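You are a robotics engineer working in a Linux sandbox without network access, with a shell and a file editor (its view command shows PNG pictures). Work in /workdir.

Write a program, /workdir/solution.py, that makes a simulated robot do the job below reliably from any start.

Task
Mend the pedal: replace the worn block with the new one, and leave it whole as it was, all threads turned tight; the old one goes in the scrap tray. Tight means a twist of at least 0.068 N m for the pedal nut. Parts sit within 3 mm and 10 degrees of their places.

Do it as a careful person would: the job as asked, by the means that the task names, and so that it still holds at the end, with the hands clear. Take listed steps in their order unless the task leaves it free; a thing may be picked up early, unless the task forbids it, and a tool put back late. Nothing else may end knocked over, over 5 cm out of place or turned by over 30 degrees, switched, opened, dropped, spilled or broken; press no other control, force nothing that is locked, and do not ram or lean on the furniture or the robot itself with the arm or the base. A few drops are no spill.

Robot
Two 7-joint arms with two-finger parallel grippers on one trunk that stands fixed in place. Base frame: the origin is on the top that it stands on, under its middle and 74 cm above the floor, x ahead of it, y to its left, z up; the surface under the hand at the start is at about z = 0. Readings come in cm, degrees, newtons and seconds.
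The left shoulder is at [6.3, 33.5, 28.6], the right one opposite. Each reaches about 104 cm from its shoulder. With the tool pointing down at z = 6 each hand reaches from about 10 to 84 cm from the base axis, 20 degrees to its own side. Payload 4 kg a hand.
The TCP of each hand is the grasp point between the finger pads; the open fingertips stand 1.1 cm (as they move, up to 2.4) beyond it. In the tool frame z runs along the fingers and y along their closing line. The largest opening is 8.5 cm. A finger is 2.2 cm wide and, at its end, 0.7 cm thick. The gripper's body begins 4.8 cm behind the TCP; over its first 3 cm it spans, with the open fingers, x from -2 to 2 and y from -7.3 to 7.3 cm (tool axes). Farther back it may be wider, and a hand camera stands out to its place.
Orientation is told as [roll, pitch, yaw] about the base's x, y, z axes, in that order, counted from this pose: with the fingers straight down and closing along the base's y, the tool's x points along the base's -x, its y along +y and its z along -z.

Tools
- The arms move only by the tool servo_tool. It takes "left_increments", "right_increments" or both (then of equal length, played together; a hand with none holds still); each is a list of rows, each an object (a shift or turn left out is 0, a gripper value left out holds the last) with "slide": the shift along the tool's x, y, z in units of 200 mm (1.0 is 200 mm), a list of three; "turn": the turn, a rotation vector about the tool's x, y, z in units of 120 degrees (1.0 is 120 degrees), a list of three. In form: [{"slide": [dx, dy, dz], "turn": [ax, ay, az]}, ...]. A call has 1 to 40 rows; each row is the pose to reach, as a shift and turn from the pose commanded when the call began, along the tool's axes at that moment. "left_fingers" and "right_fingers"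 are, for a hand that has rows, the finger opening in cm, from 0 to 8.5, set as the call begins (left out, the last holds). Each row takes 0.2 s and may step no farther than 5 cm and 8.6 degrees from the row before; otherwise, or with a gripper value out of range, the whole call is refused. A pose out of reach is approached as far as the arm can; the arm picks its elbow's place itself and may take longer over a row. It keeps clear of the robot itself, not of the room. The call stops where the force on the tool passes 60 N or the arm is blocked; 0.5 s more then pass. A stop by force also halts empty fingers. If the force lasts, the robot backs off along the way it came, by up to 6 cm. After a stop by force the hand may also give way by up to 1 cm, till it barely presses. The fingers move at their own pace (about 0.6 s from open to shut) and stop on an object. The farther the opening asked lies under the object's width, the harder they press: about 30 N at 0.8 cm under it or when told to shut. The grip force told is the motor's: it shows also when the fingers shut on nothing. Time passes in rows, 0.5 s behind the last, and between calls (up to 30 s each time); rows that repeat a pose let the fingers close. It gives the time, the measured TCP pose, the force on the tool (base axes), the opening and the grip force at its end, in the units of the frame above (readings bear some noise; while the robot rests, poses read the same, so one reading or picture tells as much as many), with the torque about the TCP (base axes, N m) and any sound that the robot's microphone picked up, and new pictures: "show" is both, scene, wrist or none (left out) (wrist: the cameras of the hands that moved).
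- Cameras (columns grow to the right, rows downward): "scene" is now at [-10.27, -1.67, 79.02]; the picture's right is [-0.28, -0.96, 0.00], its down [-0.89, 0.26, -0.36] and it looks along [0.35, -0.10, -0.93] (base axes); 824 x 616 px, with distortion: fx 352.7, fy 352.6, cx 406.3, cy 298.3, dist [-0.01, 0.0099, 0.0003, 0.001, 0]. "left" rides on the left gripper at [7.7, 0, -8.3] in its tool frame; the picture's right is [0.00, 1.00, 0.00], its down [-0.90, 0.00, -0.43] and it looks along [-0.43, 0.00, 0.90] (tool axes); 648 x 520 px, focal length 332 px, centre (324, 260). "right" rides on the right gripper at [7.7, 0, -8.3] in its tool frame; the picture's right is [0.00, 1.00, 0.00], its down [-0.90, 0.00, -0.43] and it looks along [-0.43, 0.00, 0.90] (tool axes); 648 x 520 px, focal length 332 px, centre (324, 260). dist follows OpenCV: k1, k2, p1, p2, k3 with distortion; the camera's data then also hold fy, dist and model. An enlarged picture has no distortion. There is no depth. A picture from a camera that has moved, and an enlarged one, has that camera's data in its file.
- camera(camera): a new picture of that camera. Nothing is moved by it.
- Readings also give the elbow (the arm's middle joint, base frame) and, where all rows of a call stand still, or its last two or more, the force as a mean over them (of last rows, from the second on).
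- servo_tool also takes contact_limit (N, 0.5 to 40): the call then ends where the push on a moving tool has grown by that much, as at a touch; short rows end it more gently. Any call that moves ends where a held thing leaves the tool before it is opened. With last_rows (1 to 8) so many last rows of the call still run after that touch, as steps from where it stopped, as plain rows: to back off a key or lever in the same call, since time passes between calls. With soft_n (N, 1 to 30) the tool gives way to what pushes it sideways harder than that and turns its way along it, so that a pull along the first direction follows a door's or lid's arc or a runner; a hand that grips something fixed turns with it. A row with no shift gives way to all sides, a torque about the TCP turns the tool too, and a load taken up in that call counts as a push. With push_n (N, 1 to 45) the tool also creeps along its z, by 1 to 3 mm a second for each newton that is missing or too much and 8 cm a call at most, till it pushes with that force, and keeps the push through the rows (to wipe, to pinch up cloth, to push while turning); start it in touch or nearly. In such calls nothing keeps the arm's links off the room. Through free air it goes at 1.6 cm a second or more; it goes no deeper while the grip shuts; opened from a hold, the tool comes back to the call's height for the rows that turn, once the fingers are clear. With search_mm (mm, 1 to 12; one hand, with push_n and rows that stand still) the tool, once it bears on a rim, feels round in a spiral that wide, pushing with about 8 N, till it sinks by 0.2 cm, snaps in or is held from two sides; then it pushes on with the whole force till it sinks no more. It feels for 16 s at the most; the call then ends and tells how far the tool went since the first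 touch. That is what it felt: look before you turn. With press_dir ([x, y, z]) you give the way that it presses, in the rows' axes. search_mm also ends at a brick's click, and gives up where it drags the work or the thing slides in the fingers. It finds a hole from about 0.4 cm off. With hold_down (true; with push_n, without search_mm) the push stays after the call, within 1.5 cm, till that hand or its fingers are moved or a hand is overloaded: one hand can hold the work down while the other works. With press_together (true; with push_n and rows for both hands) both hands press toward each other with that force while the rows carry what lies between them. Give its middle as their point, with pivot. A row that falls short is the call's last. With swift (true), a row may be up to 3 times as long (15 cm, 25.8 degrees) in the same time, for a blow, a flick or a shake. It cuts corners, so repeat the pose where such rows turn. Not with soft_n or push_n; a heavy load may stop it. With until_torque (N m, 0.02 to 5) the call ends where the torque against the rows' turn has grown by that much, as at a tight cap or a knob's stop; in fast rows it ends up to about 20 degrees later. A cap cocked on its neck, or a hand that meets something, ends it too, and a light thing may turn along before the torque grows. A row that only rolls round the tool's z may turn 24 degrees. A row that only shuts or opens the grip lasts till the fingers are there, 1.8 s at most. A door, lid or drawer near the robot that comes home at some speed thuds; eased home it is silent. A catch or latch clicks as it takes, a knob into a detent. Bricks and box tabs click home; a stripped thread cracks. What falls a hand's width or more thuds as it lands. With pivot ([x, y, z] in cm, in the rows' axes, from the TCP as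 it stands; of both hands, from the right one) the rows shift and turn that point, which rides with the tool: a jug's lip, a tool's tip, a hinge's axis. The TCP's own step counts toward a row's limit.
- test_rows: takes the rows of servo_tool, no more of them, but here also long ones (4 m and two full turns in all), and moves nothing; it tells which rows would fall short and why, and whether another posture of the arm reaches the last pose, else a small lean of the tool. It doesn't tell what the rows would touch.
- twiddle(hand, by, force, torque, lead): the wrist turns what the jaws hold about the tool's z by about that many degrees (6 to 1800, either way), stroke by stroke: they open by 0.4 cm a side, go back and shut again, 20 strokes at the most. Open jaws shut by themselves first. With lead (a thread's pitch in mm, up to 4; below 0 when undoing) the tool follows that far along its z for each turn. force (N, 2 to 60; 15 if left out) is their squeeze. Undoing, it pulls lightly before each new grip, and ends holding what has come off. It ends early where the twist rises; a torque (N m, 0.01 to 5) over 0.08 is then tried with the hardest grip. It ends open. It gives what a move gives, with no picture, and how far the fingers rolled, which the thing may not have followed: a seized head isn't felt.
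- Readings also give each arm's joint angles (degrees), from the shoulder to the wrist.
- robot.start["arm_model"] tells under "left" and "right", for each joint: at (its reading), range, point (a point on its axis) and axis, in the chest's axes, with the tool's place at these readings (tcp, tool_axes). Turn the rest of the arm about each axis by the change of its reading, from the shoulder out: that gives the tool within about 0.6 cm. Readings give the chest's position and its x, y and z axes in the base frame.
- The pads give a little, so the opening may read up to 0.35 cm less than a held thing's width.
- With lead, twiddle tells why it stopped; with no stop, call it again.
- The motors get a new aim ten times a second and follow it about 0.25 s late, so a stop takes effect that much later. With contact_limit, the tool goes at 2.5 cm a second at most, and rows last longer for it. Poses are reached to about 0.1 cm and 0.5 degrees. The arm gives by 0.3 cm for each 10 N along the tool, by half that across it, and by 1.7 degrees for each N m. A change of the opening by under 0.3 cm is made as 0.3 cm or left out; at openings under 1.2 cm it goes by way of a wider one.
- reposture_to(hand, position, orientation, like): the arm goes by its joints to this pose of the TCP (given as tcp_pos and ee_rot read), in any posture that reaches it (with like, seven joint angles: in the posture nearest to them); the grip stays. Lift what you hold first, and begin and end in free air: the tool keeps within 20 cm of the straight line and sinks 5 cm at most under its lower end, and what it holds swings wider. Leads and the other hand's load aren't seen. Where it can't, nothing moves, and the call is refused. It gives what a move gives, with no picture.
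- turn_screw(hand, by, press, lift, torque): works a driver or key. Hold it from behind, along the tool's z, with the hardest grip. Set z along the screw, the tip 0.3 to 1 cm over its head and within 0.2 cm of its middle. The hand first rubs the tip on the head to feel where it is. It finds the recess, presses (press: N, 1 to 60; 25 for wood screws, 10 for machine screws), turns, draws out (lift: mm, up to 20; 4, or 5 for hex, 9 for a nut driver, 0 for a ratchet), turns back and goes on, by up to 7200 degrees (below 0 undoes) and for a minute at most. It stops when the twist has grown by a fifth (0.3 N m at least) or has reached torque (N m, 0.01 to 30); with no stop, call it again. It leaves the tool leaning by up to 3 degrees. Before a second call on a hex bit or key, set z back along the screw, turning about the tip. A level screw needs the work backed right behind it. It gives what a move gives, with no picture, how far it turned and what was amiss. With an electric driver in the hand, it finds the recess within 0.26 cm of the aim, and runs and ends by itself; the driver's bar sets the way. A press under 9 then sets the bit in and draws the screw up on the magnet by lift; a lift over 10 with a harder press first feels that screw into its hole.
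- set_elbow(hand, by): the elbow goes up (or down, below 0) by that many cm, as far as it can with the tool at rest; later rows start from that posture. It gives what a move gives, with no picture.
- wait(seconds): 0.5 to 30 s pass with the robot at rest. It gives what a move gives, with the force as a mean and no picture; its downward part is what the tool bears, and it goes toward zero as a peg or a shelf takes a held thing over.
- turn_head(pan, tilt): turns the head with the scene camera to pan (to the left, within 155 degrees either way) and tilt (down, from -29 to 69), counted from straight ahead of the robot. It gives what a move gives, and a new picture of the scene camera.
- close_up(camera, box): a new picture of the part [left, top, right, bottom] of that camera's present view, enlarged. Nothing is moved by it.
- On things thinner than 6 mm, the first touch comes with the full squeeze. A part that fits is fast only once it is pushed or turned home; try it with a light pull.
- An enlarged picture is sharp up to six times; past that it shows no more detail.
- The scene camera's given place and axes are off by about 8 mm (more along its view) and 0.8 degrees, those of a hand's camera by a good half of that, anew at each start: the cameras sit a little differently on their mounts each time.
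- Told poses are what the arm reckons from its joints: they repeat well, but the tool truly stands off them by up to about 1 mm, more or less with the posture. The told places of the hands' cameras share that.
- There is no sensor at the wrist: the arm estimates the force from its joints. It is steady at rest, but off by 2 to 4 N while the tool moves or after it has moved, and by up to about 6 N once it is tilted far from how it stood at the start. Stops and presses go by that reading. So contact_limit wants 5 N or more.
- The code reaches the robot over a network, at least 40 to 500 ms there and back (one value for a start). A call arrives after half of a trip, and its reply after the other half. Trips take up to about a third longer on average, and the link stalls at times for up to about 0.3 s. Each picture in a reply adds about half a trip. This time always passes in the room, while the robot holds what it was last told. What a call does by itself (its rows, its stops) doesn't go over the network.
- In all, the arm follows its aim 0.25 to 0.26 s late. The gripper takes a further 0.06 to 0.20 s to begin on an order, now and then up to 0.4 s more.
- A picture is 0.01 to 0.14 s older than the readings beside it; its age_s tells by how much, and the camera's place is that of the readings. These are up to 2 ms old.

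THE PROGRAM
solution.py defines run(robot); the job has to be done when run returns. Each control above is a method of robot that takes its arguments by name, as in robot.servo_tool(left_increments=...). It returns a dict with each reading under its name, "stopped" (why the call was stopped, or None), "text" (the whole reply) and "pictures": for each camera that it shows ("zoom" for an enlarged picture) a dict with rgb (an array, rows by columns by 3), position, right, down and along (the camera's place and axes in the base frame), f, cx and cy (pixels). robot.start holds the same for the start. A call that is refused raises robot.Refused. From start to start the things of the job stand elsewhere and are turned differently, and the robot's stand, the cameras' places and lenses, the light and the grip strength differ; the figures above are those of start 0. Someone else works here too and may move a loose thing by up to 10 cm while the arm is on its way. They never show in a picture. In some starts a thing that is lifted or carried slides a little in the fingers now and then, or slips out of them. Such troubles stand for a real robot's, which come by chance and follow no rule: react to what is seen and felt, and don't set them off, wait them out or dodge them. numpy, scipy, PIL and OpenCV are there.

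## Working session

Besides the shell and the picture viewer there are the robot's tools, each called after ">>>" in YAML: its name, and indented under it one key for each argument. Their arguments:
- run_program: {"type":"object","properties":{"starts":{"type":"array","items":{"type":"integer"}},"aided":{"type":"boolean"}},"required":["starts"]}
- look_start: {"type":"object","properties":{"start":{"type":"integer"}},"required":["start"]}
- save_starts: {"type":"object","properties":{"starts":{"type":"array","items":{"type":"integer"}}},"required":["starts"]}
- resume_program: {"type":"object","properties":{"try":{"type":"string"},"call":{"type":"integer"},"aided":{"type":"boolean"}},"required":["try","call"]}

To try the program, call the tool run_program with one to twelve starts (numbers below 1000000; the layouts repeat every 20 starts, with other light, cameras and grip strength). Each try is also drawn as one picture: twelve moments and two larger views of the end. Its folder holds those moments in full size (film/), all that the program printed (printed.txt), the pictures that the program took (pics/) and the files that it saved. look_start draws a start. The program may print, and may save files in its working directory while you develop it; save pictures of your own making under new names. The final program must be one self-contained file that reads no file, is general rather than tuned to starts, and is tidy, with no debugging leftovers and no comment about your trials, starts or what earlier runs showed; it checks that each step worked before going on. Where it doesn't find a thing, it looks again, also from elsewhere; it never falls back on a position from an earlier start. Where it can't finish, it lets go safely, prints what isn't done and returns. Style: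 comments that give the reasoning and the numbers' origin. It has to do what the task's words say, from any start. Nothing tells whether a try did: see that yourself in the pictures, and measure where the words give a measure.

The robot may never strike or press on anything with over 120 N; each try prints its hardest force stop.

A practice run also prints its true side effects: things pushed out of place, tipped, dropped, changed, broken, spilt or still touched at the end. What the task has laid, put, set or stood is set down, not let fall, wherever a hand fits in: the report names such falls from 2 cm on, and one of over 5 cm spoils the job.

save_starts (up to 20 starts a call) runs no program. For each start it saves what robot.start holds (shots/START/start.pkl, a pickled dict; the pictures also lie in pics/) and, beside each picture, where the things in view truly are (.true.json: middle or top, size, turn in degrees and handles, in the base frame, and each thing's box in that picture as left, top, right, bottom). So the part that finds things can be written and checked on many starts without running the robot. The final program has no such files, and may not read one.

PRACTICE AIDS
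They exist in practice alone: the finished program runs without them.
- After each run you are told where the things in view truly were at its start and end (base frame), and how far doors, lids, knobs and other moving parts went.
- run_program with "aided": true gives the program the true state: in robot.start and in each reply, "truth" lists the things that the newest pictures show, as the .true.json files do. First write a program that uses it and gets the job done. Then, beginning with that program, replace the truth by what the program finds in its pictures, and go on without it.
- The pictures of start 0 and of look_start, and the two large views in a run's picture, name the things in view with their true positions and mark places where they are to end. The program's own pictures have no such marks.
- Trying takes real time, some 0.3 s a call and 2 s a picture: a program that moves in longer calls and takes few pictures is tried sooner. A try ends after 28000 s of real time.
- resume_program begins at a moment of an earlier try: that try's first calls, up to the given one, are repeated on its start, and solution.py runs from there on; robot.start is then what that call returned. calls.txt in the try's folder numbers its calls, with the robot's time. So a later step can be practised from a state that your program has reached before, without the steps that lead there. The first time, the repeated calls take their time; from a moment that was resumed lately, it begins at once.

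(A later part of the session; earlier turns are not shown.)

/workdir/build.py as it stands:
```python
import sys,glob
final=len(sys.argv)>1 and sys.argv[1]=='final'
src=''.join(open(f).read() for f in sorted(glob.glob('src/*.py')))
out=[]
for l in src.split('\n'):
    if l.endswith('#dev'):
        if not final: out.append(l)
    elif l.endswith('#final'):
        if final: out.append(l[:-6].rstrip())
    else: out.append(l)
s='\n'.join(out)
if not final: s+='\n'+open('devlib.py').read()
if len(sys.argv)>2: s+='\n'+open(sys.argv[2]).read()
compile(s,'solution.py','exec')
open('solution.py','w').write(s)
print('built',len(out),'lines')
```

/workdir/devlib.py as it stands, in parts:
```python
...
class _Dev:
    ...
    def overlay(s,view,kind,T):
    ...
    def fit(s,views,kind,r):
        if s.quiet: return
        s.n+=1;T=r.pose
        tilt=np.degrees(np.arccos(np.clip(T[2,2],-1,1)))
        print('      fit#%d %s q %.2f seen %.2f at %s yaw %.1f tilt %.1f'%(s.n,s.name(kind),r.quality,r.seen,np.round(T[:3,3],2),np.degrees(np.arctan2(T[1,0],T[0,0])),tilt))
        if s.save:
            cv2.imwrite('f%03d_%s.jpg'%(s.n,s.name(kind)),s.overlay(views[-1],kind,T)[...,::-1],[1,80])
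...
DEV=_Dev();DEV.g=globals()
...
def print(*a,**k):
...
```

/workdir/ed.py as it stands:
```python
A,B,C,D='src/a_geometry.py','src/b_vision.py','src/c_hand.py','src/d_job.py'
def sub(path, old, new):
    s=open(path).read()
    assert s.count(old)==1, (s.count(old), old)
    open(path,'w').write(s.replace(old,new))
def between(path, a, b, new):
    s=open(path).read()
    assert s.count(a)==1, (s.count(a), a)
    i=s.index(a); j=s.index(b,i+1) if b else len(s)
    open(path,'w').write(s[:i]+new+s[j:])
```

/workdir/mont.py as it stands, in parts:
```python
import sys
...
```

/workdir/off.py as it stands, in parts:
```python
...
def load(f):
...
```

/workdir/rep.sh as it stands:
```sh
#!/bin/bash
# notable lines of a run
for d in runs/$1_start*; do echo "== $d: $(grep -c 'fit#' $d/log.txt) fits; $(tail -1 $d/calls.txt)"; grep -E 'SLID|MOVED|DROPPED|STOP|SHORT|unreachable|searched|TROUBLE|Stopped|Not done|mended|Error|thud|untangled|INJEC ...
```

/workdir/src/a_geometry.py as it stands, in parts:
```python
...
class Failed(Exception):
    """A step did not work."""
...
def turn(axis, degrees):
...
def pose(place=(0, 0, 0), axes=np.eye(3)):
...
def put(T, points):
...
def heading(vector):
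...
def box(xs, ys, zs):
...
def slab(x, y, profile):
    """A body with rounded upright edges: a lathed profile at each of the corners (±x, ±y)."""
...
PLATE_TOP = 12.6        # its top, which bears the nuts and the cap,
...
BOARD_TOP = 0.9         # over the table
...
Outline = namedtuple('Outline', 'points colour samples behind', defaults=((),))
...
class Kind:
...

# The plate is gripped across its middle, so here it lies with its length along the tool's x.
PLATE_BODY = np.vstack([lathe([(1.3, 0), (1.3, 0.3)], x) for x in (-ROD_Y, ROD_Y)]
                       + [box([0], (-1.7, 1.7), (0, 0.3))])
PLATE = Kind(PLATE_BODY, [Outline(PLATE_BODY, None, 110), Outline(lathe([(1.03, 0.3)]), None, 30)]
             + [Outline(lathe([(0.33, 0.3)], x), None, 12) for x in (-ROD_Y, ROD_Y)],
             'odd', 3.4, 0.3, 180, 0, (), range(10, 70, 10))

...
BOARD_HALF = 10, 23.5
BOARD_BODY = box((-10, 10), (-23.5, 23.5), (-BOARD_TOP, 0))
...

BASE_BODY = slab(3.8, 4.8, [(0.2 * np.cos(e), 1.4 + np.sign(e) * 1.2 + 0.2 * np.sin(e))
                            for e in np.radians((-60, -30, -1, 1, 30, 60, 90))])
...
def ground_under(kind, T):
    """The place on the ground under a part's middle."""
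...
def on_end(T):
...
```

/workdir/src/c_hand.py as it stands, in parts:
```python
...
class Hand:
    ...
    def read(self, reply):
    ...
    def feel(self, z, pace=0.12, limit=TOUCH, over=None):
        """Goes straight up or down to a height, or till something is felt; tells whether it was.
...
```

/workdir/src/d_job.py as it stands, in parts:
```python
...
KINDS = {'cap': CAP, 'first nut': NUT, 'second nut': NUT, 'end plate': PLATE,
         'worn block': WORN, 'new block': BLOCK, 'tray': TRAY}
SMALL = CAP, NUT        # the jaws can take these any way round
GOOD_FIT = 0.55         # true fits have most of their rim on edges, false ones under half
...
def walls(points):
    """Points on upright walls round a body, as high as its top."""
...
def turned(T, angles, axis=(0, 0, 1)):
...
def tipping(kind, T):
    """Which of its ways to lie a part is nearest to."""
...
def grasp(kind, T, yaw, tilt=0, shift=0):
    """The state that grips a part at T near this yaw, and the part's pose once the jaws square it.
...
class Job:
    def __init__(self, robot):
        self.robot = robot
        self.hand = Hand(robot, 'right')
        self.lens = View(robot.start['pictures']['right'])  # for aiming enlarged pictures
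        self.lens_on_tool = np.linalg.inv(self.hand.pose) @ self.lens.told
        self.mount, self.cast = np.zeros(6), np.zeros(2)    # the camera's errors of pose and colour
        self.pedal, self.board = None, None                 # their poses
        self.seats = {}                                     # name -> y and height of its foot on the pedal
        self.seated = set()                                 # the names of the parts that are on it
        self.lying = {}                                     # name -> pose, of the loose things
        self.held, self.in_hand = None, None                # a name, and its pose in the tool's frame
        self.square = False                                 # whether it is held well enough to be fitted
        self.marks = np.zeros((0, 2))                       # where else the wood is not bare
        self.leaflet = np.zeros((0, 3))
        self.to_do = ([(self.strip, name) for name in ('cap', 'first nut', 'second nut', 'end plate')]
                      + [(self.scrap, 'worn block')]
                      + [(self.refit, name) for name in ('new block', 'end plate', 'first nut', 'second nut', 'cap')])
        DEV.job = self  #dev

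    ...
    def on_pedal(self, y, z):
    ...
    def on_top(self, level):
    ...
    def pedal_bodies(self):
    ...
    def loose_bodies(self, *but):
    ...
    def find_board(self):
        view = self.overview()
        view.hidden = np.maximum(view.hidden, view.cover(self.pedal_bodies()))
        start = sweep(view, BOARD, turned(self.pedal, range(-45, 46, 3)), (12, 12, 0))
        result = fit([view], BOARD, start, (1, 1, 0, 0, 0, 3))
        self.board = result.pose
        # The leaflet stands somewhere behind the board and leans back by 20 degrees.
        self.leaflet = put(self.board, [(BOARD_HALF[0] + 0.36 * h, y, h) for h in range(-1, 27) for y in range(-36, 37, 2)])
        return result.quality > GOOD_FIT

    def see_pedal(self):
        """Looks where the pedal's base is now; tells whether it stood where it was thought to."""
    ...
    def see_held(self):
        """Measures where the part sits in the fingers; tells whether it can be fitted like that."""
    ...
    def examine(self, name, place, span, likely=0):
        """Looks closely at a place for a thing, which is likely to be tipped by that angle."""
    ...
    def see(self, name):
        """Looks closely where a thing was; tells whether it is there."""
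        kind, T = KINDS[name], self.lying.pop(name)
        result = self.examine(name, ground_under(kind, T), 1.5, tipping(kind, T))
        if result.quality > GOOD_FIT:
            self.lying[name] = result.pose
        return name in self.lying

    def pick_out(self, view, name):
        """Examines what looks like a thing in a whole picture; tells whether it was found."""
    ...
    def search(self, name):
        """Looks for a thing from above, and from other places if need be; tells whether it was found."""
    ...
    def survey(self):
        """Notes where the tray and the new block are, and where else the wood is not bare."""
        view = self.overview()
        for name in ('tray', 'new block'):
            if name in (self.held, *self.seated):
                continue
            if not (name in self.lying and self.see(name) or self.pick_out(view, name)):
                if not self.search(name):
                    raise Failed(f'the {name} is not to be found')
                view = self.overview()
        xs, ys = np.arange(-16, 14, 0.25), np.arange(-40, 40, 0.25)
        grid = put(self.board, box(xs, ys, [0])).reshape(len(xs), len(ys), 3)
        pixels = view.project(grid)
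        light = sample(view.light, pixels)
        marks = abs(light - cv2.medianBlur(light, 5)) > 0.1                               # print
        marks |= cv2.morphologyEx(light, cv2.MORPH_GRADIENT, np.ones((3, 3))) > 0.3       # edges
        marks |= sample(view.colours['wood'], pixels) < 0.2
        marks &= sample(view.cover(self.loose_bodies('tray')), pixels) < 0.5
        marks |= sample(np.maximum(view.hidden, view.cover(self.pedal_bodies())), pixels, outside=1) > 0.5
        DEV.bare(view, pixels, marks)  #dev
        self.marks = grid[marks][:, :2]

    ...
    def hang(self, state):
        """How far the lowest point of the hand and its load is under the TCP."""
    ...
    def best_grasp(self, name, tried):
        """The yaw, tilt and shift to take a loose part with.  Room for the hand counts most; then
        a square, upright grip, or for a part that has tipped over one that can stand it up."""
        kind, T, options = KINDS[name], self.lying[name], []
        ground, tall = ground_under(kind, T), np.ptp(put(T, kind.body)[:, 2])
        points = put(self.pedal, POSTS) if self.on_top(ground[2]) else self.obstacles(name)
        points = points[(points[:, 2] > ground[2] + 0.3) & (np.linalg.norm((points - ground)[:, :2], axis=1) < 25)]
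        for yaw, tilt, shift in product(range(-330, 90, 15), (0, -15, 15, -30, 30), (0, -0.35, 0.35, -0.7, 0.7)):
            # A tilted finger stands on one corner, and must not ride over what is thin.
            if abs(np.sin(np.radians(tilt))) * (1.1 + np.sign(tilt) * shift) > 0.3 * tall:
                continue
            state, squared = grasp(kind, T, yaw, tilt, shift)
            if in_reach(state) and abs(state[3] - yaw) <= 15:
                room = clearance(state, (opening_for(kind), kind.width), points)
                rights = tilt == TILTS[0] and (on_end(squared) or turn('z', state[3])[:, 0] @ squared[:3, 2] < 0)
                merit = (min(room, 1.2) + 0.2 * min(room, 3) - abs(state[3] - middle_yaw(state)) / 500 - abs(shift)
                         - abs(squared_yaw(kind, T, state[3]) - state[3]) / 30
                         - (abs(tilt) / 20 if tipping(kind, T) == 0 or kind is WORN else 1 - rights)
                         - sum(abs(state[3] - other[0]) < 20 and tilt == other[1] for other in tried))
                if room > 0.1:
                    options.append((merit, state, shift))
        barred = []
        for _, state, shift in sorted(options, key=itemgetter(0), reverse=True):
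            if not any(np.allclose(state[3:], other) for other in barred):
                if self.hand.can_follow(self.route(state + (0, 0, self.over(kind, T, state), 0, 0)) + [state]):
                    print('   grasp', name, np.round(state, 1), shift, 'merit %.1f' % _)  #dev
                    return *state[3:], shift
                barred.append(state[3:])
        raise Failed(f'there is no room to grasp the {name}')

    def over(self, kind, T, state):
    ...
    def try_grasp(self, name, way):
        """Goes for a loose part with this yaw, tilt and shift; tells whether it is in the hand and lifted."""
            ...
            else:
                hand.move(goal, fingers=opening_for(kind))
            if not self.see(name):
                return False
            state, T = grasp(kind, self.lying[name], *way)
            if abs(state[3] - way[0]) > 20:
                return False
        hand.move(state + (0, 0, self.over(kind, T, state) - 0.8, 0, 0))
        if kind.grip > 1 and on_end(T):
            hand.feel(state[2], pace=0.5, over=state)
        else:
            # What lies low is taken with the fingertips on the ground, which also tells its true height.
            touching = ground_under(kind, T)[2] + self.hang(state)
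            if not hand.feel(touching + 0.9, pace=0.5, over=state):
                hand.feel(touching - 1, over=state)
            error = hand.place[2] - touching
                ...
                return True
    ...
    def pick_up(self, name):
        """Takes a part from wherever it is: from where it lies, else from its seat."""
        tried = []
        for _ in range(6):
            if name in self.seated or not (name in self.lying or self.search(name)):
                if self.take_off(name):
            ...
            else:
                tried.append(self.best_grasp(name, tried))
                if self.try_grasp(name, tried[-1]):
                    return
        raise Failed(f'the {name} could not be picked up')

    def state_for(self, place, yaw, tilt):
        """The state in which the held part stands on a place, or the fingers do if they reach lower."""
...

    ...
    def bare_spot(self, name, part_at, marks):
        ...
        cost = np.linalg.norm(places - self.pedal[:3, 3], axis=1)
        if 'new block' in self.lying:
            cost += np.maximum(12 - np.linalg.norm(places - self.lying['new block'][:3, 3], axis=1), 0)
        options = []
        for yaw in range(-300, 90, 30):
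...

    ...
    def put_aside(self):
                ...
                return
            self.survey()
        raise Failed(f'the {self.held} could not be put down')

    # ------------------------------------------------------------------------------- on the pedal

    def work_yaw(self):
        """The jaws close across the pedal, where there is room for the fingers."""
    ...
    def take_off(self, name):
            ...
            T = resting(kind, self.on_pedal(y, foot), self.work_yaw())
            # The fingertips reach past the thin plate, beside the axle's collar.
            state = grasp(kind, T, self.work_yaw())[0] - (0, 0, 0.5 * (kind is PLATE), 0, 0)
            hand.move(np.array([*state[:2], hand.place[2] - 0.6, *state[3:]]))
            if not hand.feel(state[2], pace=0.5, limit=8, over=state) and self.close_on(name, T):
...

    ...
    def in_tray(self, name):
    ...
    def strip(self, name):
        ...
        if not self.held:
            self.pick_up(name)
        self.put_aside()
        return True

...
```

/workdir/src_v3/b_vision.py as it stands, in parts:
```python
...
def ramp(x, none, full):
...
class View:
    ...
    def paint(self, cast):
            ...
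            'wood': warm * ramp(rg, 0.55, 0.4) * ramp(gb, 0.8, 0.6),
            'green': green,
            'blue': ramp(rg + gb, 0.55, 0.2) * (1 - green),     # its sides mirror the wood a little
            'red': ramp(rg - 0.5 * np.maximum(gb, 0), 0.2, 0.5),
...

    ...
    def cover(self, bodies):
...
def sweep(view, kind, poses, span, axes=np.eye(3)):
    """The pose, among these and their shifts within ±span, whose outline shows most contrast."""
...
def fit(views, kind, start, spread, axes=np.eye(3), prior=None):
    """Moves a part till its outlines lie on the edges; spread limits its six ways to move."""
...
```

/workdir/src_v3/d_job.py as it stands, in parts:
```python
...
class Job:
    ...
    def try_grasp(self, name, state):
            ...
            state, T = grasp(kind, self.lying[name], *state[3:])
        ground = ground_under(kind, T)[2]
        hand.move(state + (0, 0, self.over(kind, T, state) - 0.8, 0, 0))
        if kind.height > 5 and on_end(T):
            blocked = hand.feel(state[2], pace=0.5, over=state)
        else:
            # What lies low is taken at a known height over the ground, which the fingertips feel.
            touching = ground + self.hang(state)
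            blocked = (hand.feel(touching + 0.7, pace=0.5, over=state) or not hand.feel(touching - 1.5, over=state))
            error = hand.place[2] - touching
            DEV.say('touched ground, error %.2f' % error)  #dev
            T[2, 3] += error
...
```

```bash
cd /workdir && cat > /tmp/e.py <<'EOF'
from ed import *
sub(A,"BASE_BODY = slab(3.8,","""# The leaflet is an A3 sheet that leans back by 20 degrees.  Only its foot is in the pictures.
LEAFLET_FACE = put(pose(axes=turn('y', 20)), box([0], np.linspace(-21, 21, 29), np.arange(0, 29)))
LEAFLET = Kind(LEAFLET_FACE, [Outline(LEAFLET_FACE[LEAFLET_FACE[:, 2] < 8], 'pale', 200)], 'pale', 42, 26.5, 360)

BASE_BODY = slab(3.8,""")
sub(B,"            'green': green,\n","            'pale': ramp(self.light - level, -0.8, 0.2),\n            'green': green,\n")
EOF
python3 /tmp/e.py; cat > /tmp/t.py <<'EOF'
exec(open('off.py').read())
import re,os
ims=[]
for d in sorted(glob.glob('runs/02[6-9]*')):
    b=glob.glob(d+'/f0*_BOARD.jpg')
    if not b: continue
    n=int(re.search(r'f(\d+)_',b[0]).group(1))
    k=glob.glob(d+'/k*_f%03d.pkl'%n)
    if not k: continue
    v,D=load(k[0]); P=D['pedal']
    t0=time.time()
    board=pose(P[:3,3]+(-0.5,0,0))
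    v.hidden=np.maximum(v.hidden,v.cover([put(board,BOARD_BODY)]))
    start=sweep(v,LEAFLET,turned(board@pose((17,0,-0.9)),range(-21,22,3)),(7,16,0))
    r=fit([v],LEAFLET,start,(1,1,0,0,0,3))
    L=D['T'].get('pedal leaflet')
    foot=np.array(L['centre'][:2])-9.65*turn('z',L['yaw']+90)[:2,0] if L else None
    print(d,'q %.2f seen %.2f'%(r.quality,r.seen),r.pose[:2,3],'%.1f'%heading(r.pose[:3,0]),'true',foot,L and L['yaw']+90,'%.1fs'%(time.time()-t0))
    ims.append(DEV.overlay(v,LEAFLET,r.pose))
cv2.imwrite('v/m.png',np.vstack([np.hstack(ims[i:i+4]) for i in (0,4,8)])[::2,::2,::-1])
EOF
python3 /tmp/t.py
```

```text
runs/027_start17 q 0.50 seen 0.94 [46.14 -6.29] -0.3 true [45.95 -6.3 ] 0.0 0.1s
runs/027_start18 q 0.45 seen 1.00 [38.5   9.29] -5.8 true [38.4   9.41] -6.0 0.1s
runs/027_start6 q 0.19 seen 1.00 [31.06  5.13] 2.2 true [30.25  5.77] -1.0 0.1s
runs/027_start7 q 0.47 seen 1.00 [37.54  8.84] -2.3 true [37.36  8.84] -2.0 0.1s
runs/028_start5 q 0.46 seen 1.00 [43.74  5.49] 3.1 true [43.56  5.59] 3.0 0.1s
runs/028_start8 q 0.47 seen 1.00 [46.58  9.56] -3.8 true [46.37  9.57] -4.0 0.1s
runs/029_start5 q 0.46 seen 1.00 [43.69  5.57] 3.1 true [43.56  5.59] 3.0 0.1s
runs/029_start8 q 0.46 seen 1.00 [46.59  9.54] -3.9 true [46.37  9.57] -4.0 0.1sTraceback (most recent call last):
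  File "/tmp/t.py", line 20, in <module>
    cv2.imwrite('v/m.png',np.vstack([np.hstack(ims[i:i+4]) for i in (0,4,8)])[::2,::2,::-1])
                                     ~~~~~~~~~^^^^^^^^^^^^
    return _nx.concatenate(arrs, 1, dtype=dtype, casting=casting)
           ~~~~~~~~~~~~~~~^^^^^^^^^^^^^^^^^^^^^^^^^^^^^^^^^^^^^^^
ValueError: need at least one array to concatenate
```

```bash
cd /workdir && sed -i 's/^    r=fit(\[v\],LEAFLET/    start=sweep(v,LEAFLET,turned(start,range(-4,5)),(1.5,1.5,0))\n&/; $d' /tmp/t.py && python3 /tmp/t.py; grep -n leaflet src/*.py
```

```text
runs/027_start17 q 0.49 seen 0.94 [46.14 -6.33] -0.3 true [45.95 -6.3 ] 0.0 0.1s
runs/027_start18 q 0.45 seen 1.00 [38.5   9.29] -5.8 true [38.4   9.41] -6.0 0.1s
runs/027_start6 q 0.46 seen 1.00 [30.41  5.86] -0.9 true [30.25  5.77] -1.0 0.1s
runs/027_start7 q 0.47 seen 1.00 [37.54  8.86] -2.3 true [37.36  8.84] -2.0 0.1s
runs/028_start5 q 0.46 seen 1.00 [43.73  5.57] 3.1 true [43.56  5.59] 3.0 0.1s
runs/028_start8 q 0.46 seen 1.00 [46.59  9.6 ] -3.8 true [46.37  9.57] -4.0 0.1s
runs/029_start5 q 0.45 seen 1.00 [43.69  5.52] 3.1 true [43.56  5.59] 3.0 0.1s
runs/029_start8 q 0.46 seen 1.00 [46.59  9.58] -3.9 true [46.37  9.57] -4.0 0.1s
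src/a_geometry.py:137:# The leaflet is an A3 sheet that leans back by 20 degrees.  Only its foot is in the pictures.
src/c_hand.py:208:            # On its way the hand may sink by 5 cm; from 42 cm it still clears the leaflet.
src/d_job.py:84:        self.leaflet = np.zeros((0, 3))
src/d_job.py:277:        # The leaflet stands somewhere behind the board and leans back by 20 degrees.
src/d_job.py:278:        self.leaflet = put(self.board, [(BOARD_HALF[0] + 0.36 * h, y, h) for h in range(-1, 27) for y in range(-36, 37, 2)])
src/d_job.py:372:        places = [place for place in places if place[0] < self.leaflet[:, 0].min() + 3
src/d_job.py:447:        return np.vstack([walls(body) for body in self.pedal_bodies() + self.loose_bodies(*but)] + [self.leaflet])
```

```bash
cd /workdir && cat > /tmp/e.py <<'EOF'
from ed import *
sub(A,"'odd', 3.4, 0.3, 180, 0, (),","'odd', 3.4, 0.3, 180, -0.5, (),")
sub(D,"        self.leaflet = np.zeros((0, 3))\n","")
sub(D,"        self.pedal, self.board = None, None                 # their poses\n","        self.pedal = self.board = self.leaflet = None       # their poses\n")
between(D,"        # The leaflet stands somewhere behind","        return result.quality > GOOD_FIT\n\n    def see_pedal",'''        # The leaflet stands behind the board; unless it is seen, it is taken to stand right at the edge.
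        self.leaflet = self.board @ pose((BOARD_HALF[0], 0, -BOARD_TOP))
        view.hidden = np.maximum(view.hidden, view.cover([put(self.board, BOARD_BODY)]))
        start = sweep(view, LEAFLET, turned(self.leaflet @ pose((7, 0, 0)), range(-21, 22, 3)), (7, 16, 0))
        start = sweep(view, LEAFLET, turned(start, range(-4, 5)), (1.5, 1.5, 0))
        foot = fit([view], LEAFLET, start, (1, 1, 0, 0, 0, 3))
        if foot.quality > 0.3:                  # its upper side is no edge, so 0.6 is the most
            self.leaflet = foot.pose
''')
sub(D,"if place[0] < self.leaflet[:, 0].min() + 3\n","if put(np.linalg.inv(self.leaflet), place)[0] < 0\n")
sub(D,"""        return np.vstack([walls(body) for body in self.pedal_bodies() + self.loose_bodies(*but)] + [self.leaflet])""",
"""        return np.vstack([walls(body) for body in self.pedal_bodies() + self.loose_bodies(*but)]
                         + [put(self.leaflet, LEAFLET_FACE)])""")
sub(D,"""            # The fingertips reach past the thin plate, beside the axle's collar.
            state = grasp(kind, T, self.work_yaw())[0] - (0, 0, 0.5 * (kind is PLATE), 0, 0)
""","""            state = grasp(kind, T, self.work_yaw())[0]
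""")
sub(A,"# The plate is gripped across its middle, so here it lies with its length along the tool's x.","# The plate is gripped across its middle, so here it lies with its length along the tool's x.\n# It is so thin that the fingertips reach past it where they can.")
sub(D,"""        if kind.grip > 1 and on_end(T):
            hand.feel(state[2], pace=0.5, over=state)
        else:
            # What lies low is taken with the fingertips on the ground, which also tells its true height.
            touching = ground_under(kind, T)[2] + self.hang(state)
""","""        ground = ground_under(kind, T)[2]
        if self.on_top(ground):
            lowest = self.on_pedal(0, PLATE_TOP + 0.15)[2] + self.hang(state) if kind in SMALL else 0
            hand.feel(max(state[2], lowest), pace=0.25, over=state)
        elif kind.grip > 1 and on_end(T):
            hand.feel(state[2], pace=0.5, over=state)
        else:
            # What lies low is taken with the fingertips on the ground, which also tells its true height.
            touching = ground + self.hang(state)
""")
sub(D,"""                    return *state[3:], shift
                barred.append(state[3:])
        raise Failed(f'there is no room to grasp the {name}')
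""","""                    return *state[3:], shift
                barred.append(state[3:])
        return None
""")
sub(D,"""        a square, upright grip, or for a part that has tipped over one that can stand it up.\"\"\"""","""        a square, upright grip, or for a part that has tipped over one that can stand it up.
        None if there is no room.\"\"\"""")
sub(D,"""            else:
                tried.append(self.best_grasp(name, tried))
                if self.try_grasp(name, tried[-1]):
                    return
""","""            elif way := self.best_grasp(name, tried):
                tried.append(way)
                if self.try_grasp(name, way):
                    return
            else:
                self.make_room(name)
""")
sub(D,"    def state_for(self",'''    def make_room(self, name):
        """Puts away the nearest other part that may be in the hand's way."""
        gaps = {other: np.linalg.norm((T - self.lying[name])[:2, 3]) for other, T in self.lying.items()
                if other not in (name, 'tray', 'worn block')}
        other = min(gaps, key=gaps.get, default=None)
        way = other and gaps[other] < 12 and self.best_grasp(other, [])
        if not way:
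            raise Failed(f'there is no room to grasp the {name}')
        if self.try_grasp(other, way):
            self.put_aside()

    def state_for(self''')
sub(D,"""        if 'new block' in self.lying:
            cost += np.maximum(12 - np.linalg.norm(places - self.lying['new block'][:3, 3], axis=1), 0)
""","""        for other, T in self.lying.items():
            if other != 'tray' and 'new block' in (name, other):
                cost += 2 * np.maximum(12 - np.linalg.norm(places - T[:3, 3], axis=1), 0)
""")
EOF
python3 /tmp/e.py && grep -n "self.held" src/d_job.py | sed -n 1,80p | cut -c1-140
```

```text
81:        self.held, self.in_hand = None, None                # a name, and its pose in the tool's frame
136:        return [put(self.hand.pose @ self.in_hand, KINDS[self.held].body)] if self.held else []
184:        self.travel(state, fingers=None if self.held else 8.5)
308:        kind, tool = KINDS[self.held], self.hand.pose
323:            print('   SLIDSEEN', self.held, DEV.rel(tool, slid.pose), 'q %.2f after %.2f' % (slid.quality, result.quality), DEV.held_tru
399:            if name in (self.held, *self.seated):
422:        if self.held:
423:            points = np.vstack([points, put(self.in_hand, KINDS[self.held].body)])
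494:        kind = KINDS[self.held]
501:        self.held, self.in_hand, self.hand.holding = name, np.linalg.inv(self.hand.pose) @ T, True
509:        self.held, self.hand.holding = None, False
517:        return bool(self.held)
520:        kind = KINDS[self.held]
597:        state[:3] = place - ground_under(KINDS[self.held], tool_pose(state) @ self.in_hand)
605:        if KINDS[self.held] in SMALL and abs(tilt) < 20:       # squat enough to right itself
608:            if TILTS[0] - 10 < tilt - way < TILTS[1] + 10 and (way or KINDS[self.held] is not WORN or tilt < 40):
615:        return state, put(tool_pose(state) @ self.in_hand, KINDS[self.held].body)
662:                return self.bare_spot(self.held, self.held_at, np.vstack([self.marks, kept[:, :2]]))
663:        return self.bare_spot(self.held, self.held_at, self.marks)
669:            state, part = self.held_at(np.zeros(3), yaw)
674:        return self.best_spot(self.held, options)
678:        name, hand = self.held, self.hand
699:        raise Failed(f'the {self.held} could not be put down')
790:        hand, y = self.hand, self.seats[self.held][0]
804:        hand, name, kind = self.hand, self.held, KINDS[self.held]
855:        hand, name, y = self.hand, self.held, self.seats[self.held][0]
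886:        if not self.held and hand.width < 4:
915:        if not self.held:
922:        if not self.held:
928:        self.travel(self.held_at(place + (0, 0, 10), yaw)[0])
932:        if not self.held:
937:        if self.held:
969:            if self.held:
972:            if self.held:
```

```bash
cd /workdir && cat > /tmp/e.py <<'EOF'
from ed import *
sub(D,"""        tried = []
        for _ in range(6):
""","""        if self.held == name:
            return
        if self.held:
            self.put_aside()
        tried = []
        for _ in range(6):
""")
sub(D,"""        self.survey()
        if not self.held:
            self.pick_up(name)
        self.put_aside()
""","""        self.survey()
        self.pick_up(name)
        self.put_aside()
""")
sub(D,"""        if not self.held:
            if name not in self.seated and (name in self.lying and self.see(name) or self.search(name)):
                if self.in_tray(name):
                    return True
            self.pick_up(name)
""","""        if name not in (self.held, *self.seated) and (self.see(name) or self.search(name)) and self.in_tray(name):
            return True
        self.pick_up(name)
""")
sub(D,"""        if not self.held:
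            self.pick_up(name)
        if self.see_held()""","""        self.pick_up(name)
        if self.see_held()""")
sub(D,"""        kind, T = KINDS[name], self.lying.pop(name)
        result = self.examine(name, ground_under(kind, T), 1.5, tipping(kind, T))
        if result.quality > GOOD_FIT:
            self.lying[name] = result.pose
""","""        if name in self.lying:
            kind, T = KINDS[name], self.lying.pop(name)
            result = self.examine(name, ground_under(kind, T), 1.5, tipping(kind, T))
            if result.quality > GOOD_FIT:
                self.lying[name] = result.pose
""")
sub(D,"if not (name in self.lying and self.see(name) or self.pick_out(view, name)):","if not (self.see(name) or self.pick_out(view, name)):")
EOF
python3 /tmp/e.py && (echo "SEED=0; STRIP=[]; TRIALS=['cap']*5"; cat drop.py) > /tmp/x.py && python3 build.py dev /tmp/x.py
```

```text
built 1587 lines
```

>>> run_program:
  starts: [5,8]
  aided: true

```text
start 5: the program ran to its end; ended at 558 s after 375 calls; force stops 0; side effects: none; picture: runs/030_start5/film.png
truly, at the start (base frame, cm): rubber block middle [28.5, 11.3, 9.4], turned -90.0 degrees; new block middle [34.3, 16.7, 4.7], turned 158.0 degrees; end plate middle [28.5, 8.0, 13.3], turned -90.0 degrees; pedal nut middle [28.5, 11.3, 14.0], turned -90.0 degrees; pedal nut middle [28.5, 4.7, 14.0], turned -90.0 degrees; pedal cap middle [28.5, 8.0, 14.2], turned -90.0 degrees; worn block middle [28.5, 4.7, 9.4], turned -90.0 degrees; ped scrap top [28.0, -8.5, 1.3], turned -90.0 degrees; pedal leaflet middle [53.2, 6.1, 13.3], turned -87.0 degrees; pedal body middle [28.5, 8.0, 7.5], turned -90.0 degrees; scrap tray middle [28.0, -8.5, 2.3], turned -90.0 degrees;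 pedal board middle [28.0, 8.0, 0.8], turned -90.0 degrees
truly, at the end (base frame, cm): rubber block middle [28.5, 11.3, 9.4], turned -90.0 degrees; new block middle [34.3, 16.7, 4.7], turned 158.0 degrees; end plate middle [28.5, 8.0, 13.3], turned -90.0 degrees; pedal nut middle [28.5, 11.3, 14.0], turned -90.0 degrees; pedal nut middle [28.5, 4.7, 14.0], turned -90.0 degrees; pedal cap middle [22.9, 15.1, 2.2], turned -150.0 degrees; worn block middle [28.5, 4.7, 9.4], turned -90.0 degrees; ped scrap top [28.0, -8.5, 1.3], turned -90.0 degrees; pedal body middle [28.5, 8.0, 7.5], turned -90.0 degrees; pedal board middle [28.0, 8.0, 0.8], turned -90.0 degrees; scrap tray middle [28.0, -8.5, 2.3], turned -90.0 degrees; pedal leaflet middle [53.2, 6.1, 13.3], turned -87.0 degrees
Stopped the cap cannot be got to its place

start 8: the program ran to its end; ended at 328 s after 209 calls; force stops 0; side effects: none; picture: runs/030_start8/film.png
truly, at the start (base frame, cm): rubber block middle [33.5, 6.3, 9.4], turned -90.0 degrees; new block middle [38.7, 19.0, 4.7], turned 76.0 degrees; end plate middle [33.5, 3.0, 13.3], turned -90.0 degrees; pedal nut middle [33.5, 6.3, 14.0], turned -90.0 degrees; pedal nut middle [33.5, -0.3, 14.0], turned -90.0 degrees; pedal cap middle [33.5, 3.0, 14.2], turned -90.0 degrees; worn block middle [33.5, -0.3, 9.4], turned -90.0 degrees; ped scrap top [33.0, -13.5, 1.3], turned -90.0 degrees; scrap tray middle [33.0, -13.5, 2.3], turned -90.0 degrees; pedal body middle [33.5, 3.0, 7.5], turned -90.0 degrees; pedal leaflet middle [56.0, 8.9, 13.3], turned -94.0 degrees; pedal board middle [33.0, 3.0, 0.8], turned -90.0 degrees
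truly, at the end (base frame, cm): rubber block middle [33.5, 6.3, 9.4], turned -90.0 degrees; new block middle [38.7, 19.0, 4.7], turned 76.0 degrees; end plate middle [33.5, 3.0, 13.3], turned -90.0 degrees; pedal nut middle [33.5, 6.3, 14.0], turned -90.0 degrees; pedal nut middle [33.5, -0.3, 14.0], turned -90.0 degrees; pedal cap middle [27.9, 21.1, 1.6], turned -132.0 degrees; worn block middle [33.5, -0.3, 9.4], turned -90.0 degrees; ped scrap top [33.0, -13.5, 1.3], turned -90.0 degrees; pedal leaflet middle [56.0, 8.9, 13.3], turned -94.0 degrees; pedal body middle [33.5, 3.0, 7.5], turned -90.0 degrees; pedal board middle [33.0, 3.0, 0.8], turned -90.0 degrees; scrap tray middle [33.0, -13.5, 2.3], turned -90.0 degrees
The pedal is fine
```

```bash
cd /workdir && ./rep.sh 030 200 40
```

```text
== runs/030_start5: 176 fits; 375 557.8 s camera
[  66.5] REGAINED cap pedal cap foot~[0.03 0.03 2.5 ] t0 (hand tilt -0): p [28.48  8.07 18.3 ] yaw -90.1 tilt -0.0 w 2.59 F [-0.2 -0.4 -0.2] el [16.61, -16.02, 65.6]  
   HEARD ['heard: thud']
INJECT 0 cap share 0.40 from [ 25.4  11.1  19.  -54.2   0. ] -> pedal cap [25.1, 11.6, 4.4] y-54 t0 | pedal [28.5  8. ]
   SLID cap [-0.47  0.04  1.62] t0 -> [-0.36  0.03  1.69] t15 at 115.9 (held 4.5 s)
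[ 145.0] REGAINED cap pedal cap foot~[0.01 0.02 2.33] t1 (hand tilt 0): p [19.89 15.18  5.63] yaw -58.1 tilt 0.0 w 2.59 F [-0.2 -0.4  0.5] el [18.4, -6.8, 59.0]  
   HEARD ['heard: thud']
INJECT 1 cap share 0.00 from [ 29.9   9.4  18.8 -90.3   0. ] -> pedal cap [40.9, 4.4, 0.7] y8 t180 | pedal [28.5  8. ]
   unreachable [ 19.8  17.    3.7 -75.8 -30. ]  row 5, 6, 7 (row 5: the arm would meet the other arm; short by 0.2 cm and 14.0 degrees; no clear posture reaches the last
   unreachable [ 19.5  16.9   3.7 -60.8 -30. ]  row 3, 4, 5 (row 3: the arm would meet the other arm; short by 0.2 cm and 14.0 degrees; no clear posture reaches the last
   unreachable [ 19.4  16.8   3.7 -45.8 -30. ]  row 3, 4, 5 (row 3: the arm would meet the other arm; short by 0.1 cm and 7.0 degrees; no clear posture reaches the last 
   unreachable [ 19.2  16.6   3.7 -30.8 -30. ]  row 4, 5 (row 4: the arm would meet the other arm; short by 1.2 cm and 0.0 degrees; no clear posture reaches the last pos
   unreachable [  20.     4.1    3.2 -180.    59. ]  row 6, 7 (row 6: the arm would meet the robot's body; short by 2.2 cm and 22.0 degrees; no clear posture reaches the last
   unreachable [ 22.2  16.4   3.5 -60.  -29.6]  row 2, 3 (row 2: the arm would meet the other arm; short by 1.0 cm and 14.0 degrees; no clear posture reaches the last po
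   unreachable [ 20.7  14.9   3.5 -30.5 -30. ]  row 11 (row 11: the arm would meet the other arm; short by 0.9 cm and 0.0 degrees; another posture of the arm reaches the
   unreachable [ 22.2  16.4   3.5 -60.5 -30. ]  row 3, 4 (row 3: the arm would meet the other arm; short by 2.9 cm and 0.0 degrees; no clear posture reaches the last pos
   unreachable [ 22.   16.6   3.5 -60.3 -30. ]  row 3, 4 (row 3: the arm would meet the other arm; short by 3.1 cm and 0.0 degrees; no clear posture reaches the last pos
   unreachable [ 22.2  16.4   3.5 -60.1 -30. ]  row 3, 4 (row 3: the arm would meet the other arm; short by 2.9 cm and 0.0 degrees; no clear posture reaches the last pos
   unreachable [ 22.1  16.7   3.5 -60.4 -30. ]  row 3, 4 (row 3: the arm would meet the other arm; short by 3.3 cm and 0.0 degrees; no clear posture reaches the last pos
   unreachable [ 22.2  16.4   3.5 -60.3 -30. ]  row 3, 4 (row 3: the arm would meet the other arm; short by 2.7 cm and 0.0 degrees; no clear posture reaches the last pos
   TROUBLE persist <- run <run_path>.Failed: the cap cannot be got to its place
Stopped the cap cannot be got to its place
== runs/030_start8: 120 fits; 209 328.1 s camera
[  56.2] REGAINED cap pedal cap foot~[0.04 0.02 2.45] t1 (hand tilt -0): p [33.57  2.97 18.15] yaw -89.9 tilt -0.3 w 2.60 F [ 0.6 -0.4 -2. ] el [22.8, -21.51, 65.4]  
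   HEARD ['heard: thud']
INJECT 0 cap share 0.70 from [  30.2   16.    18.9 -111.     0. ] -> pedal cap [29.2, 17.8, 1.6] y-111 t0 | pedal [33.5  3. ]
[  91.1] REGAINED cap pedal cap foot~[-0.11  0.01  2.36] t0 (hand tilt -0): p [29.18 17.79  5.56] yaw -136.2 tilt -0.2 w 2.57 F [ 1.4  0.6 -1.5] el [22.31, -5.7, 56.11]  
INJECT 1 cap share 0.00 from [ 33.5   2.7  18.8 -90.1   0. ] -> pedal cap [32.8, 4.3, 14.6] y-63 t18 | pedal [33.5  3. ]
   SLIDSEEN cap [0.37 0.04 2.05] rot [ -0.  -20.8   0.1] q 0.95 after 0.51 pedal cap foot~[0.59 0.01 2.12] t18 (hand tilt -0)
[ 161.1] REGAINED cap pedal cap foot~[-0.08 -0.04  2.34] t0 (hand tilt 0): p [27.99 21.    5.64] yaw -151.3 tilt 0.0 w 2.57 F [-0.1  0.2 -3. ] el [20.5, -3.51, 54.8]  
   HEARD ['heard: thud']
INJECT 2 cap share 1.00 from [  27.4   21.9   14.2 -120.     0. ] -> pedal cap [27.2, 21.8, 1.6] y-93 t0 | pedal [33.5  3. ]
[ 197.7] REGAINED cap pedal cap foot~[ 0.03 -0.03  2.28] t0 (hand tilt 0): p [27.22 21.76  5.58] yaw -106.2 tilt 0.2 w 2.60 F [ 0.7  0.1 -0.7] el [22.5, -3.89, 54.2]  
   HEARD ['heard: thud']
INJECT 3 cap share 1.00 from [  27.4   21.6   15.5 -120.     0. ] -> pedal cap [27.4, 21.5, 1.6] y-112 t0 | pedal [33.5  3. ]
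[ 233.4] REGAINED cap pedal cap foot~[0.02 0.02 2.33] t0 (hand tilt 0): p [27.37 21.48  5.63] yaw -105.0 tilt 0.1 w 2.57 F [ 1.4  0.3 -2.1] el [22.41, -3.99, 54.31]  
INJECT 4 cap share 0.00 from [ 33.1   3.4  18.8 -90.1   0. ] -> pedal cap [32.7, 4.4, 14.6] y-101 t17 | pedal [33.5  3. ]
[ 303.9] REGAINED cap pedal cap foot~[-0.03 -0.06  2.38] t0 (hand tilt 0): p [27.96 22.06  5.58] yaw -149.9 tilt 0.1 w 2.57 F [ 0.7 -0.9 -1.9] el [20.09, -2.81, 54.21]  
```

```bash
cd /workdir && grep -A300 'INJECT 1' runs/030_start5/log.txt | grep -v -E 'unreach|in hand' | cut -c1-150 | head -120
```

```text
INJECT 1 cap share 0.00 from [ 29.9   9.4  18.8 -90.3   0. ] -> pedal cap [40.9, 4.4, 0.7] y8 t180 | pedal [28.5  8. ]
      fit#66 CAP q 0.83 seen 1.00 at [4.098e+01 4.350e+00 1.000e-02] yaw 0.8 tilt 1.8
      fit#67 CAP q 0.38 seen 1.00 at [40.26  4.48  1.29] yaw -12.1 tilt 94.0
      fit#68 CAP q 0.95 seen 1.00 at [40.86  4.37  1.4 ] yaw 178.8 tilt 179.1
      truth pedal cap [40.9, 4.4, 0.7] y8 t180
   grasp cap [40.9  4.4  2.5 -1.2  0. ] 0 merit -0.2
      fit#69 CAP q 0.58 seen 1.00 at [4.105e+01 4.410e+00 1.000e-02] yaw 4.9 tilt 1.4
      fit#70 CAP q 0.48 seen 1.00 at [40.26  4.23  1.28] yaw 8.8 tilt 93.4
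      fit#71 CAP q 1.00 seen 1.00 at [40.86  4.35  1.42] yaw 178.0 tilt 179.3
      truth pedal cap [40.9, 4.4, 0.7] y8 t180
      fit#72 CAP q 0.55 seen 1.00 at [41.1   4.4   0.05] yaw -5.2 tilt 0.9
      fit#73 CAP q 0.42 seen 1.00 at [41.21  4.34  1.3 ] yaw -3.1 tilt 86.2
      fit#74 CAP q 0.92 seen 1.00 at [40.85  4.34  1.46] yaw 178.0 tilt 179.5
      truth pedal cap [40.9, 4.4, 0.7] y8 t180
[ 170.0] touched ground, error -0.04: p [40.85  4.35  2.2 ] yaw -2.1 tilt -0.2 w 4.25 F [-1.   0.2  2.9] el [32.3, -15.31, 56.18]  
[ 171.8] closed on cap: p [40.87  4.4   2.38] yaw -2.1 tilt 0.0 w 2.55 F [-1.5  0.4  5.4] el [32.5, -15.5, 56.19]  
   spot for end plate [ 23.   24.1   2.7 -60.    0. ] need 2
   spot for cap [20.  16.2  3.3  0.   0. ] need 2
[ 187.7] set down cap: p [20.   16.17  3.26] yaw -0.2 tilt 0.0 w 2.55 F [-2.  -1.4  2.4] el [22.01, -5.89, 56.49]  
      fit#75 CAP q 0.63 seen 1.00 at [20.23 16.19  0.93] yaw 3.1 tilt 2.6
      fit#76 CAP q 0.38 seen 1.00 at [20.5  16.42  2.18] yaw -110.9 tilt 90.9
      fit#77 CAP q 0.82 seen 1.00 at [19.97 16.17  2.31] yaw 179.2 tilt 179.8
      truth pedal cap [20.0, 16.2, 1.6] y9 t180
   grasp cap [ 20.   17.1   3.7 -90.8 -30. ] 0.35 merit 1.3
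      fit#78 CAP q 0.63 seen 1.00 at [19.98 15.94  0.94] yaw -4.2 tilt 0.9
      fit#79 CAP q 0.67 seen 1.00 at [20.   15.94  2.19] yaw -120.2 tilt 87.9
      fit#80 CAP q 0.97 seen 1.00 at [20.   16.18  2.32] yaw 179.0 tilt 179.5
      truth pedal cap [20.0, 16.2, 1.6] y9 t180
      fit#81 CAP q 0.68 seen 1.00 at [19.98 15.9   0.91] yaw -3.5 tilt 2.1
      fit#82 CAP q 0.37 seen 1.00 at [20.44 16.24  2.19] yaw -21.4 tilt 89.3
      fit#83 CAP q 0.88 seen 1.00 at [19.98 16.09  2.29] yaw -176.5 tilt 178.1
      truth pedal cap [20.0, 16.2, 1.6] y9 t180
[ 206.4] touched ground, error 0.03: p [20.   17.02  3.34] yaw -91.5 tilt -30.0 w 4.25 F [-1.2 -2.1  2.1] el [15.3, 4.89, 44.32]  
[ 207.7] closed on cap: p [20.05 17.06  3.47] yaw -91.7 tilt -29.7 w 2.55 F [ 0.1 -1.8  2.6] el [15.2, 4.8, 44.61]  
   spot for end plate [ 23.   24.1   2.7 -60.    0. ] need 2
   spot for cap [  18.1   15.1    3.2 -180.    59. ] need 2
[ 227.6] set down cap: p [18.07 15.15  3.16] yaw -180.2 tilt 59.0 w 2.55 F [-2.9 -0.6  2.1] el [0.19, 4.28, 47.3]  
      fit#84 CAP q 0.17 seen 1.00 at [20.07 15.16  0.91] yaw 5.6 tilt 0.4
      fit#85 CAP q 0.88 seen 1.00 at [19.18 15.17  2.19] yaw -169.9 tilt 86.7
      fit#86 CAP q 0.22 seen 1.00 at [19.83 15.16  2.31] yaw 179.5 tilt 178.7
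      truth pedal cap [19.9, 15.1, 2.2] y-90 t90
   grasp cap [  18.4   15.2    3.5 -180.7   30. ] 0 merit 0.6
      fit#87 CAP q 0.17 seen 1.00 at [19.37 15.17  0.9 ] yaw 3.3 tilt 1.1
      fit#88 CAP q 0.87 seen 1.00 at [19.23 15.15  2.17] yaw -140.3 tilt 89.5
      fit#89 CAP q 0.20 seen 1.00 at [19.38 15.16  2.29] yaw 178.4 tilt 179.3
      truth pedal cap [19.9, 15.1, 2.2] y-90 t90
      fit#90 CAP q 0.17 seen 1.00 at [19.38 15.17  0.88] yaw 4.2 tilt 0.1
      fit#91 CAP q 0.85 seen 1.00 at [19.23 15.15  2.17] yaw 156.9 tilt 89.5
      fit#92 CAP q 0.25 seen 1.00 at [19.84 15.14  2.29] yaw 176.1 tilt 179.7
      truth pedal cap [19.9, 15.1, 2.2] y-90 t90
[ 244.3] touched ground, error 0.05: p [18.49 15.19  3.38] yaw -180.8 tilt 30.0 w 4.14 F [-2.  -0.3  3.8] el [11.0, -1.19, 55.68]  
[ 245.7] closed on cap: p [18.48 15.19  3.51] yaw -180.7 tilt 30.0 w 2.55 F [-1.8  0.2  4.4] el [10.9, -1.31, 55.8]  
   spot for end plate [ 23.   24.1   2.7 -60.    0. ] need 2
   spot for cap [  19.5   15.1    3.5 -180.    30. ] need 2
[ 259.1] set down cap: p [19.5  15.17  3.5 ] yaw -180.0 tilt 29.9 w 2.55 F [-2.2  0.1  1.2] el [11.29, -1.5, 56.01]  
      fit#93 CAP q 0.17 seen 1.00 at [20.41 15.23  0.9 ] yaw 3.7 tilt 0.3
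      fit#94 CAP q 0.85 seen 1.00 at [20.26 15.27  2.18] yaw 121.1 tilt 89.6
      fit#95 CAP q 0.20 seen 1.00 at [20.72 15.26  2.31] yaw 178.2 tilt 179.9
      truth pedal cap [21.0, 15.2, 2.2] y-90 t90
   grasp cap [  19.5   15.3    3.5 -180.4   30. ] 0 merit 0.6
      fit#96 CAP q 0.18 seen 1.00 at [20.44 15.27  0.89] yaw -1.9 tilt 0.5
      fit#97 CAP q 0.85 seen 1.00 at [20.28 15.25  2.16] yaw -126.7 tilt 89.5
      fit#98 CAP q 0.23 seen 1.00 at [20.44 15.26  2.28] yaw -179.4 tilt 179.9
      truth pedal cap [21.0, 15.2, 2.2] y-90 t90
      fit#99 CAP q 0.10 seen 1.00 at [20.96 15.24  0.88] yaw 3.6 tilt 0.3
      fit#100 CAP q 0.87 seen 1.00 at [20.27 15.27  2.16] yaw 149.2 tilt 89.5
      fit#101 CAP q 0.23 seen 1.00 at [20.43 15.27  2.27] yaw 179.9 tilt 179.5
      truth pedal cap [21.0, 15.2, 2.2] y-90 t90
[ 274.0] touched ground, error 0.04: p [19.49 15.3   3.34] yaw -180.4 tilt 30.0 w 4.25 F [-1.4 -0.4  2.5] el [11.0, -1.31, 55.79]  
[ 275.4] closed on cap: p [19.58 15.27  3.5 ] yaw -180.4 tilt 30.0 w 2.55 F [-1.5  0.6  4.1] el [11.0, -1.38, 55.9]  
   spot for end plate [ 23.   24.1   2.7 -60.    0. ] need 2
   spot for cap [  20.7   14.8    3.5 -210.    30. ] need 2
[ 290.1] set down cap: p [20.73 14.81  3.49] yaw -209.9 tilt 30.2 w 2.55 F [-3.3 -1.4  1.1] el [11.78, 1.02, 52.7]  
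      fit#102 CAP q 0.18 seen 1.00 at [21.46 14.4   0.9 ] yaw -2.6 tilt 0.5
      fit#103 CAP q 0.85 seen 1.00 at [21.35 14.5   2.2 ] yaw 179.9 tilt 89.6
      fit#104 CAP q 0.20 seen 1.00 at [21.91 14.18  2.31] yaw 176.9 tilt 179.9
      truth pedal cap [22.0, 14.1, 2.2] y-120 t90
   grasp cap [ 20.7  14.9   3.5 -30.1 -30. ] 0 merit 0.5
[ 304.7] elbow raised by 5.9: p [20.68 14.91 14.53] yaw -30.1 tilt -29.8 w 4.29 F [-2.5 -0.4  1.7] el [12.5, -3.61, 57.91]  
      fit#105 CAP q 0.33 seen 1.00 at [22.26 13.92  0.9 ] yaw -0.9 tilt 2.6
      fit#106 CAP q 1.00 seen 1.00 at [21.3  14.55  2.17] yaw 165.6 tilt 87.9
      fit#107 CAP q 0.55 seen 1.00 at [22.07 14.1   2.31] yaw 177.8 tilt 178.2
      truth pedal cap [22.0, 14.1, 2.2] y-120 t90
      fit#108 CAP q 0.35 seen 1.00 at [22.46 13.85  0.89] yaw -9.5 tilt 0.1
      fit#109 CAP q 1.00 seen 1.00 at [21.34 14.49  2.19] yaw -57.3 tilt 90.6
      fit#110 CAP q 0.42 seen 1.00 at [22.23 13.97  2.3 ] yaw 174.9 tilt 176.9
      truth pedal cap [22.0, 14.1, 2.2] y-120 t90
[ 313.4] touched ground, error 0.01: p [20.74 14.94  3.34] yaw -30.2 tilt -29.7 w 4.29 F [-3.5 -0.5  1.4] el [12.49, 1.0, 52.6]  
[ 314.7] closed on cap: p [20.72 14.93  3.5 ] yaw -30.3 tilt -29.6 w 2.55 F [-4.1  0.2  3.2] el [12.5, 0.92, 52.6]  
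   spot for end plate [ 23.   24.1   2.7 -60.    0. ] need 2
   spot for cap [ 20.4   4.1   3.5   0.  -29.6] need 2
[ 329.7] set down cap: p [20.38  4.2   3.5 ] yaw 0.2 tilt -29.6 w 2.55 F [-1.9  0.6  1.3] el [11.38, -5.3, 59.81]  
      fit#111 CAP q 0.35 seen 1.00 at [22.43  4.15  0.92] yaw -10.2 tilt 2.1
      fit#112 CAP q 1.00 seen 1.00 at [21.17  4.19  2.19] yaw 46.4 tilt 90.1
      fit#113 CAP q 0.35 seen 1.00 at [22.2   4.18  2.31] yaw -175.9 tilt 177.4
      truth pedal cap [21.9, 4.2, 2.2] y-89 t90
   grasp cap [  20.4    4.2    3.5 -179.7   30. ] 0 merit 0.4
      fit#114 CAP q 0.20 seen 1.00 at [21.34  4.22  0.9 ] yaw 3.5 tilt 0.1
      fit#115 CAP q 0.83 seen 1.00 at [21.19  4.21  2.19] yaw -38.5 tilt 90.1
      fit#116 CAP q 0.25 seen 1.00 at [21.34  4.22  2.29] yaw 179.9 tilt 179.9
      truth pedal cap [21.9, 4.2, 2.2] y-89 t90
      fit#117 CAP q 0.10 seen 1.00 at [21.4   4.16  0.9 ] yaw -3.4 tilt 0.3
      fit#118 CAP q 0.87 seen 1.00 at [21.18  4.21  2.19] yaw 178.2 tilt 89.6
      fit#119 CAP q 0.22 seen 1.00 at [21.52  4.21  2.3 ] yaw -179.5 tilt 179.7
      truth pedal cap [21.9, 4.2, 2.2] y-89 t90
[ 350.9] touched ground, error 0.01: p [20.51  4.22  3.36] yaw -179.9 tilt 29.9 w 4.14 F [-1.2  1.3  1.7] el [-3.61, -5.41, 58.81]  
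[ 352.1] closed on cap: p [20.47  4.17  3.52] yaw -179.5 tilt 30.2 w 2.55 F [-1.6  0.7  4. ] el [-3.9, -5.5, 58.9]  
   spot for end plate [ 23.   24.1   2.7 -60.    0. ] need 2
   spot for cap [  20.7   14.9    3.5 -210.    30.2] need 2
[ 367.1] set down cap: p [20.74 14.84  3.51] yaw -210.1 tilt 30.2 w 2.55 F [-1.5 -1.1  2.7] el [-0.4, 1.29, 52.11]  
      fit#120 CAP q 0.15 seen 1.00 at [22.02 14.17  0.9 ] yaw 4.5 tilt 0.1
      fit#121 CAP q 0.87 seen 1.00 at [21.35 14.54  2.2 ] yaw -150.2 tilt 89.6
      fit#122 CAP q 0.22 seen 1.00 at [21.89 14.23  2.31] yaw 175.6 tilt 179.9
      truth pedal cap [22.0, 14.2, 2.2] y-120 t90
   grasp cap [ 21.2  14.6   3.5 -30.5 -15. ] 0 merit 0.5
      fit#123 CAP q 0.28 seen 1.00 at [22.05 14.07  0.91] yaw 2.3 tilt 2.2
      fit#124 CAP q 0.97 seen 1.00 at [21.27 14.59  2.18] yaw 161.1 tilt 86.4
      fit#125 CAP q 0.37 seen 1.00 at [21.9  14.22  2.32] yaw -176.8 tilt 178.0
      truth pedal cap [22.0, 14.2, 2.2] y-120 t90
      fit#126 CAP q 0.48 seen 1.00 at [22.36 13.8   0.9 ] yaw 3.4 tilt 2.7
```

```bash
cd /workdir && python3 mont.py 4 400 runs/030_start5/f068_CAP.jpg runs/030_start5/f074_CAP.jpg runs/030_start5/f085_CAP.jpg runs/030_start5/f109_CAP.jpg runs/030_start5/f118_CAP.jpg runs/030_start8/f027_CAP.jpg runs/030_start8/f030_CAP.jpg runs/030_start8/f033_CAP.jpg
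```

```text
(no output)
```

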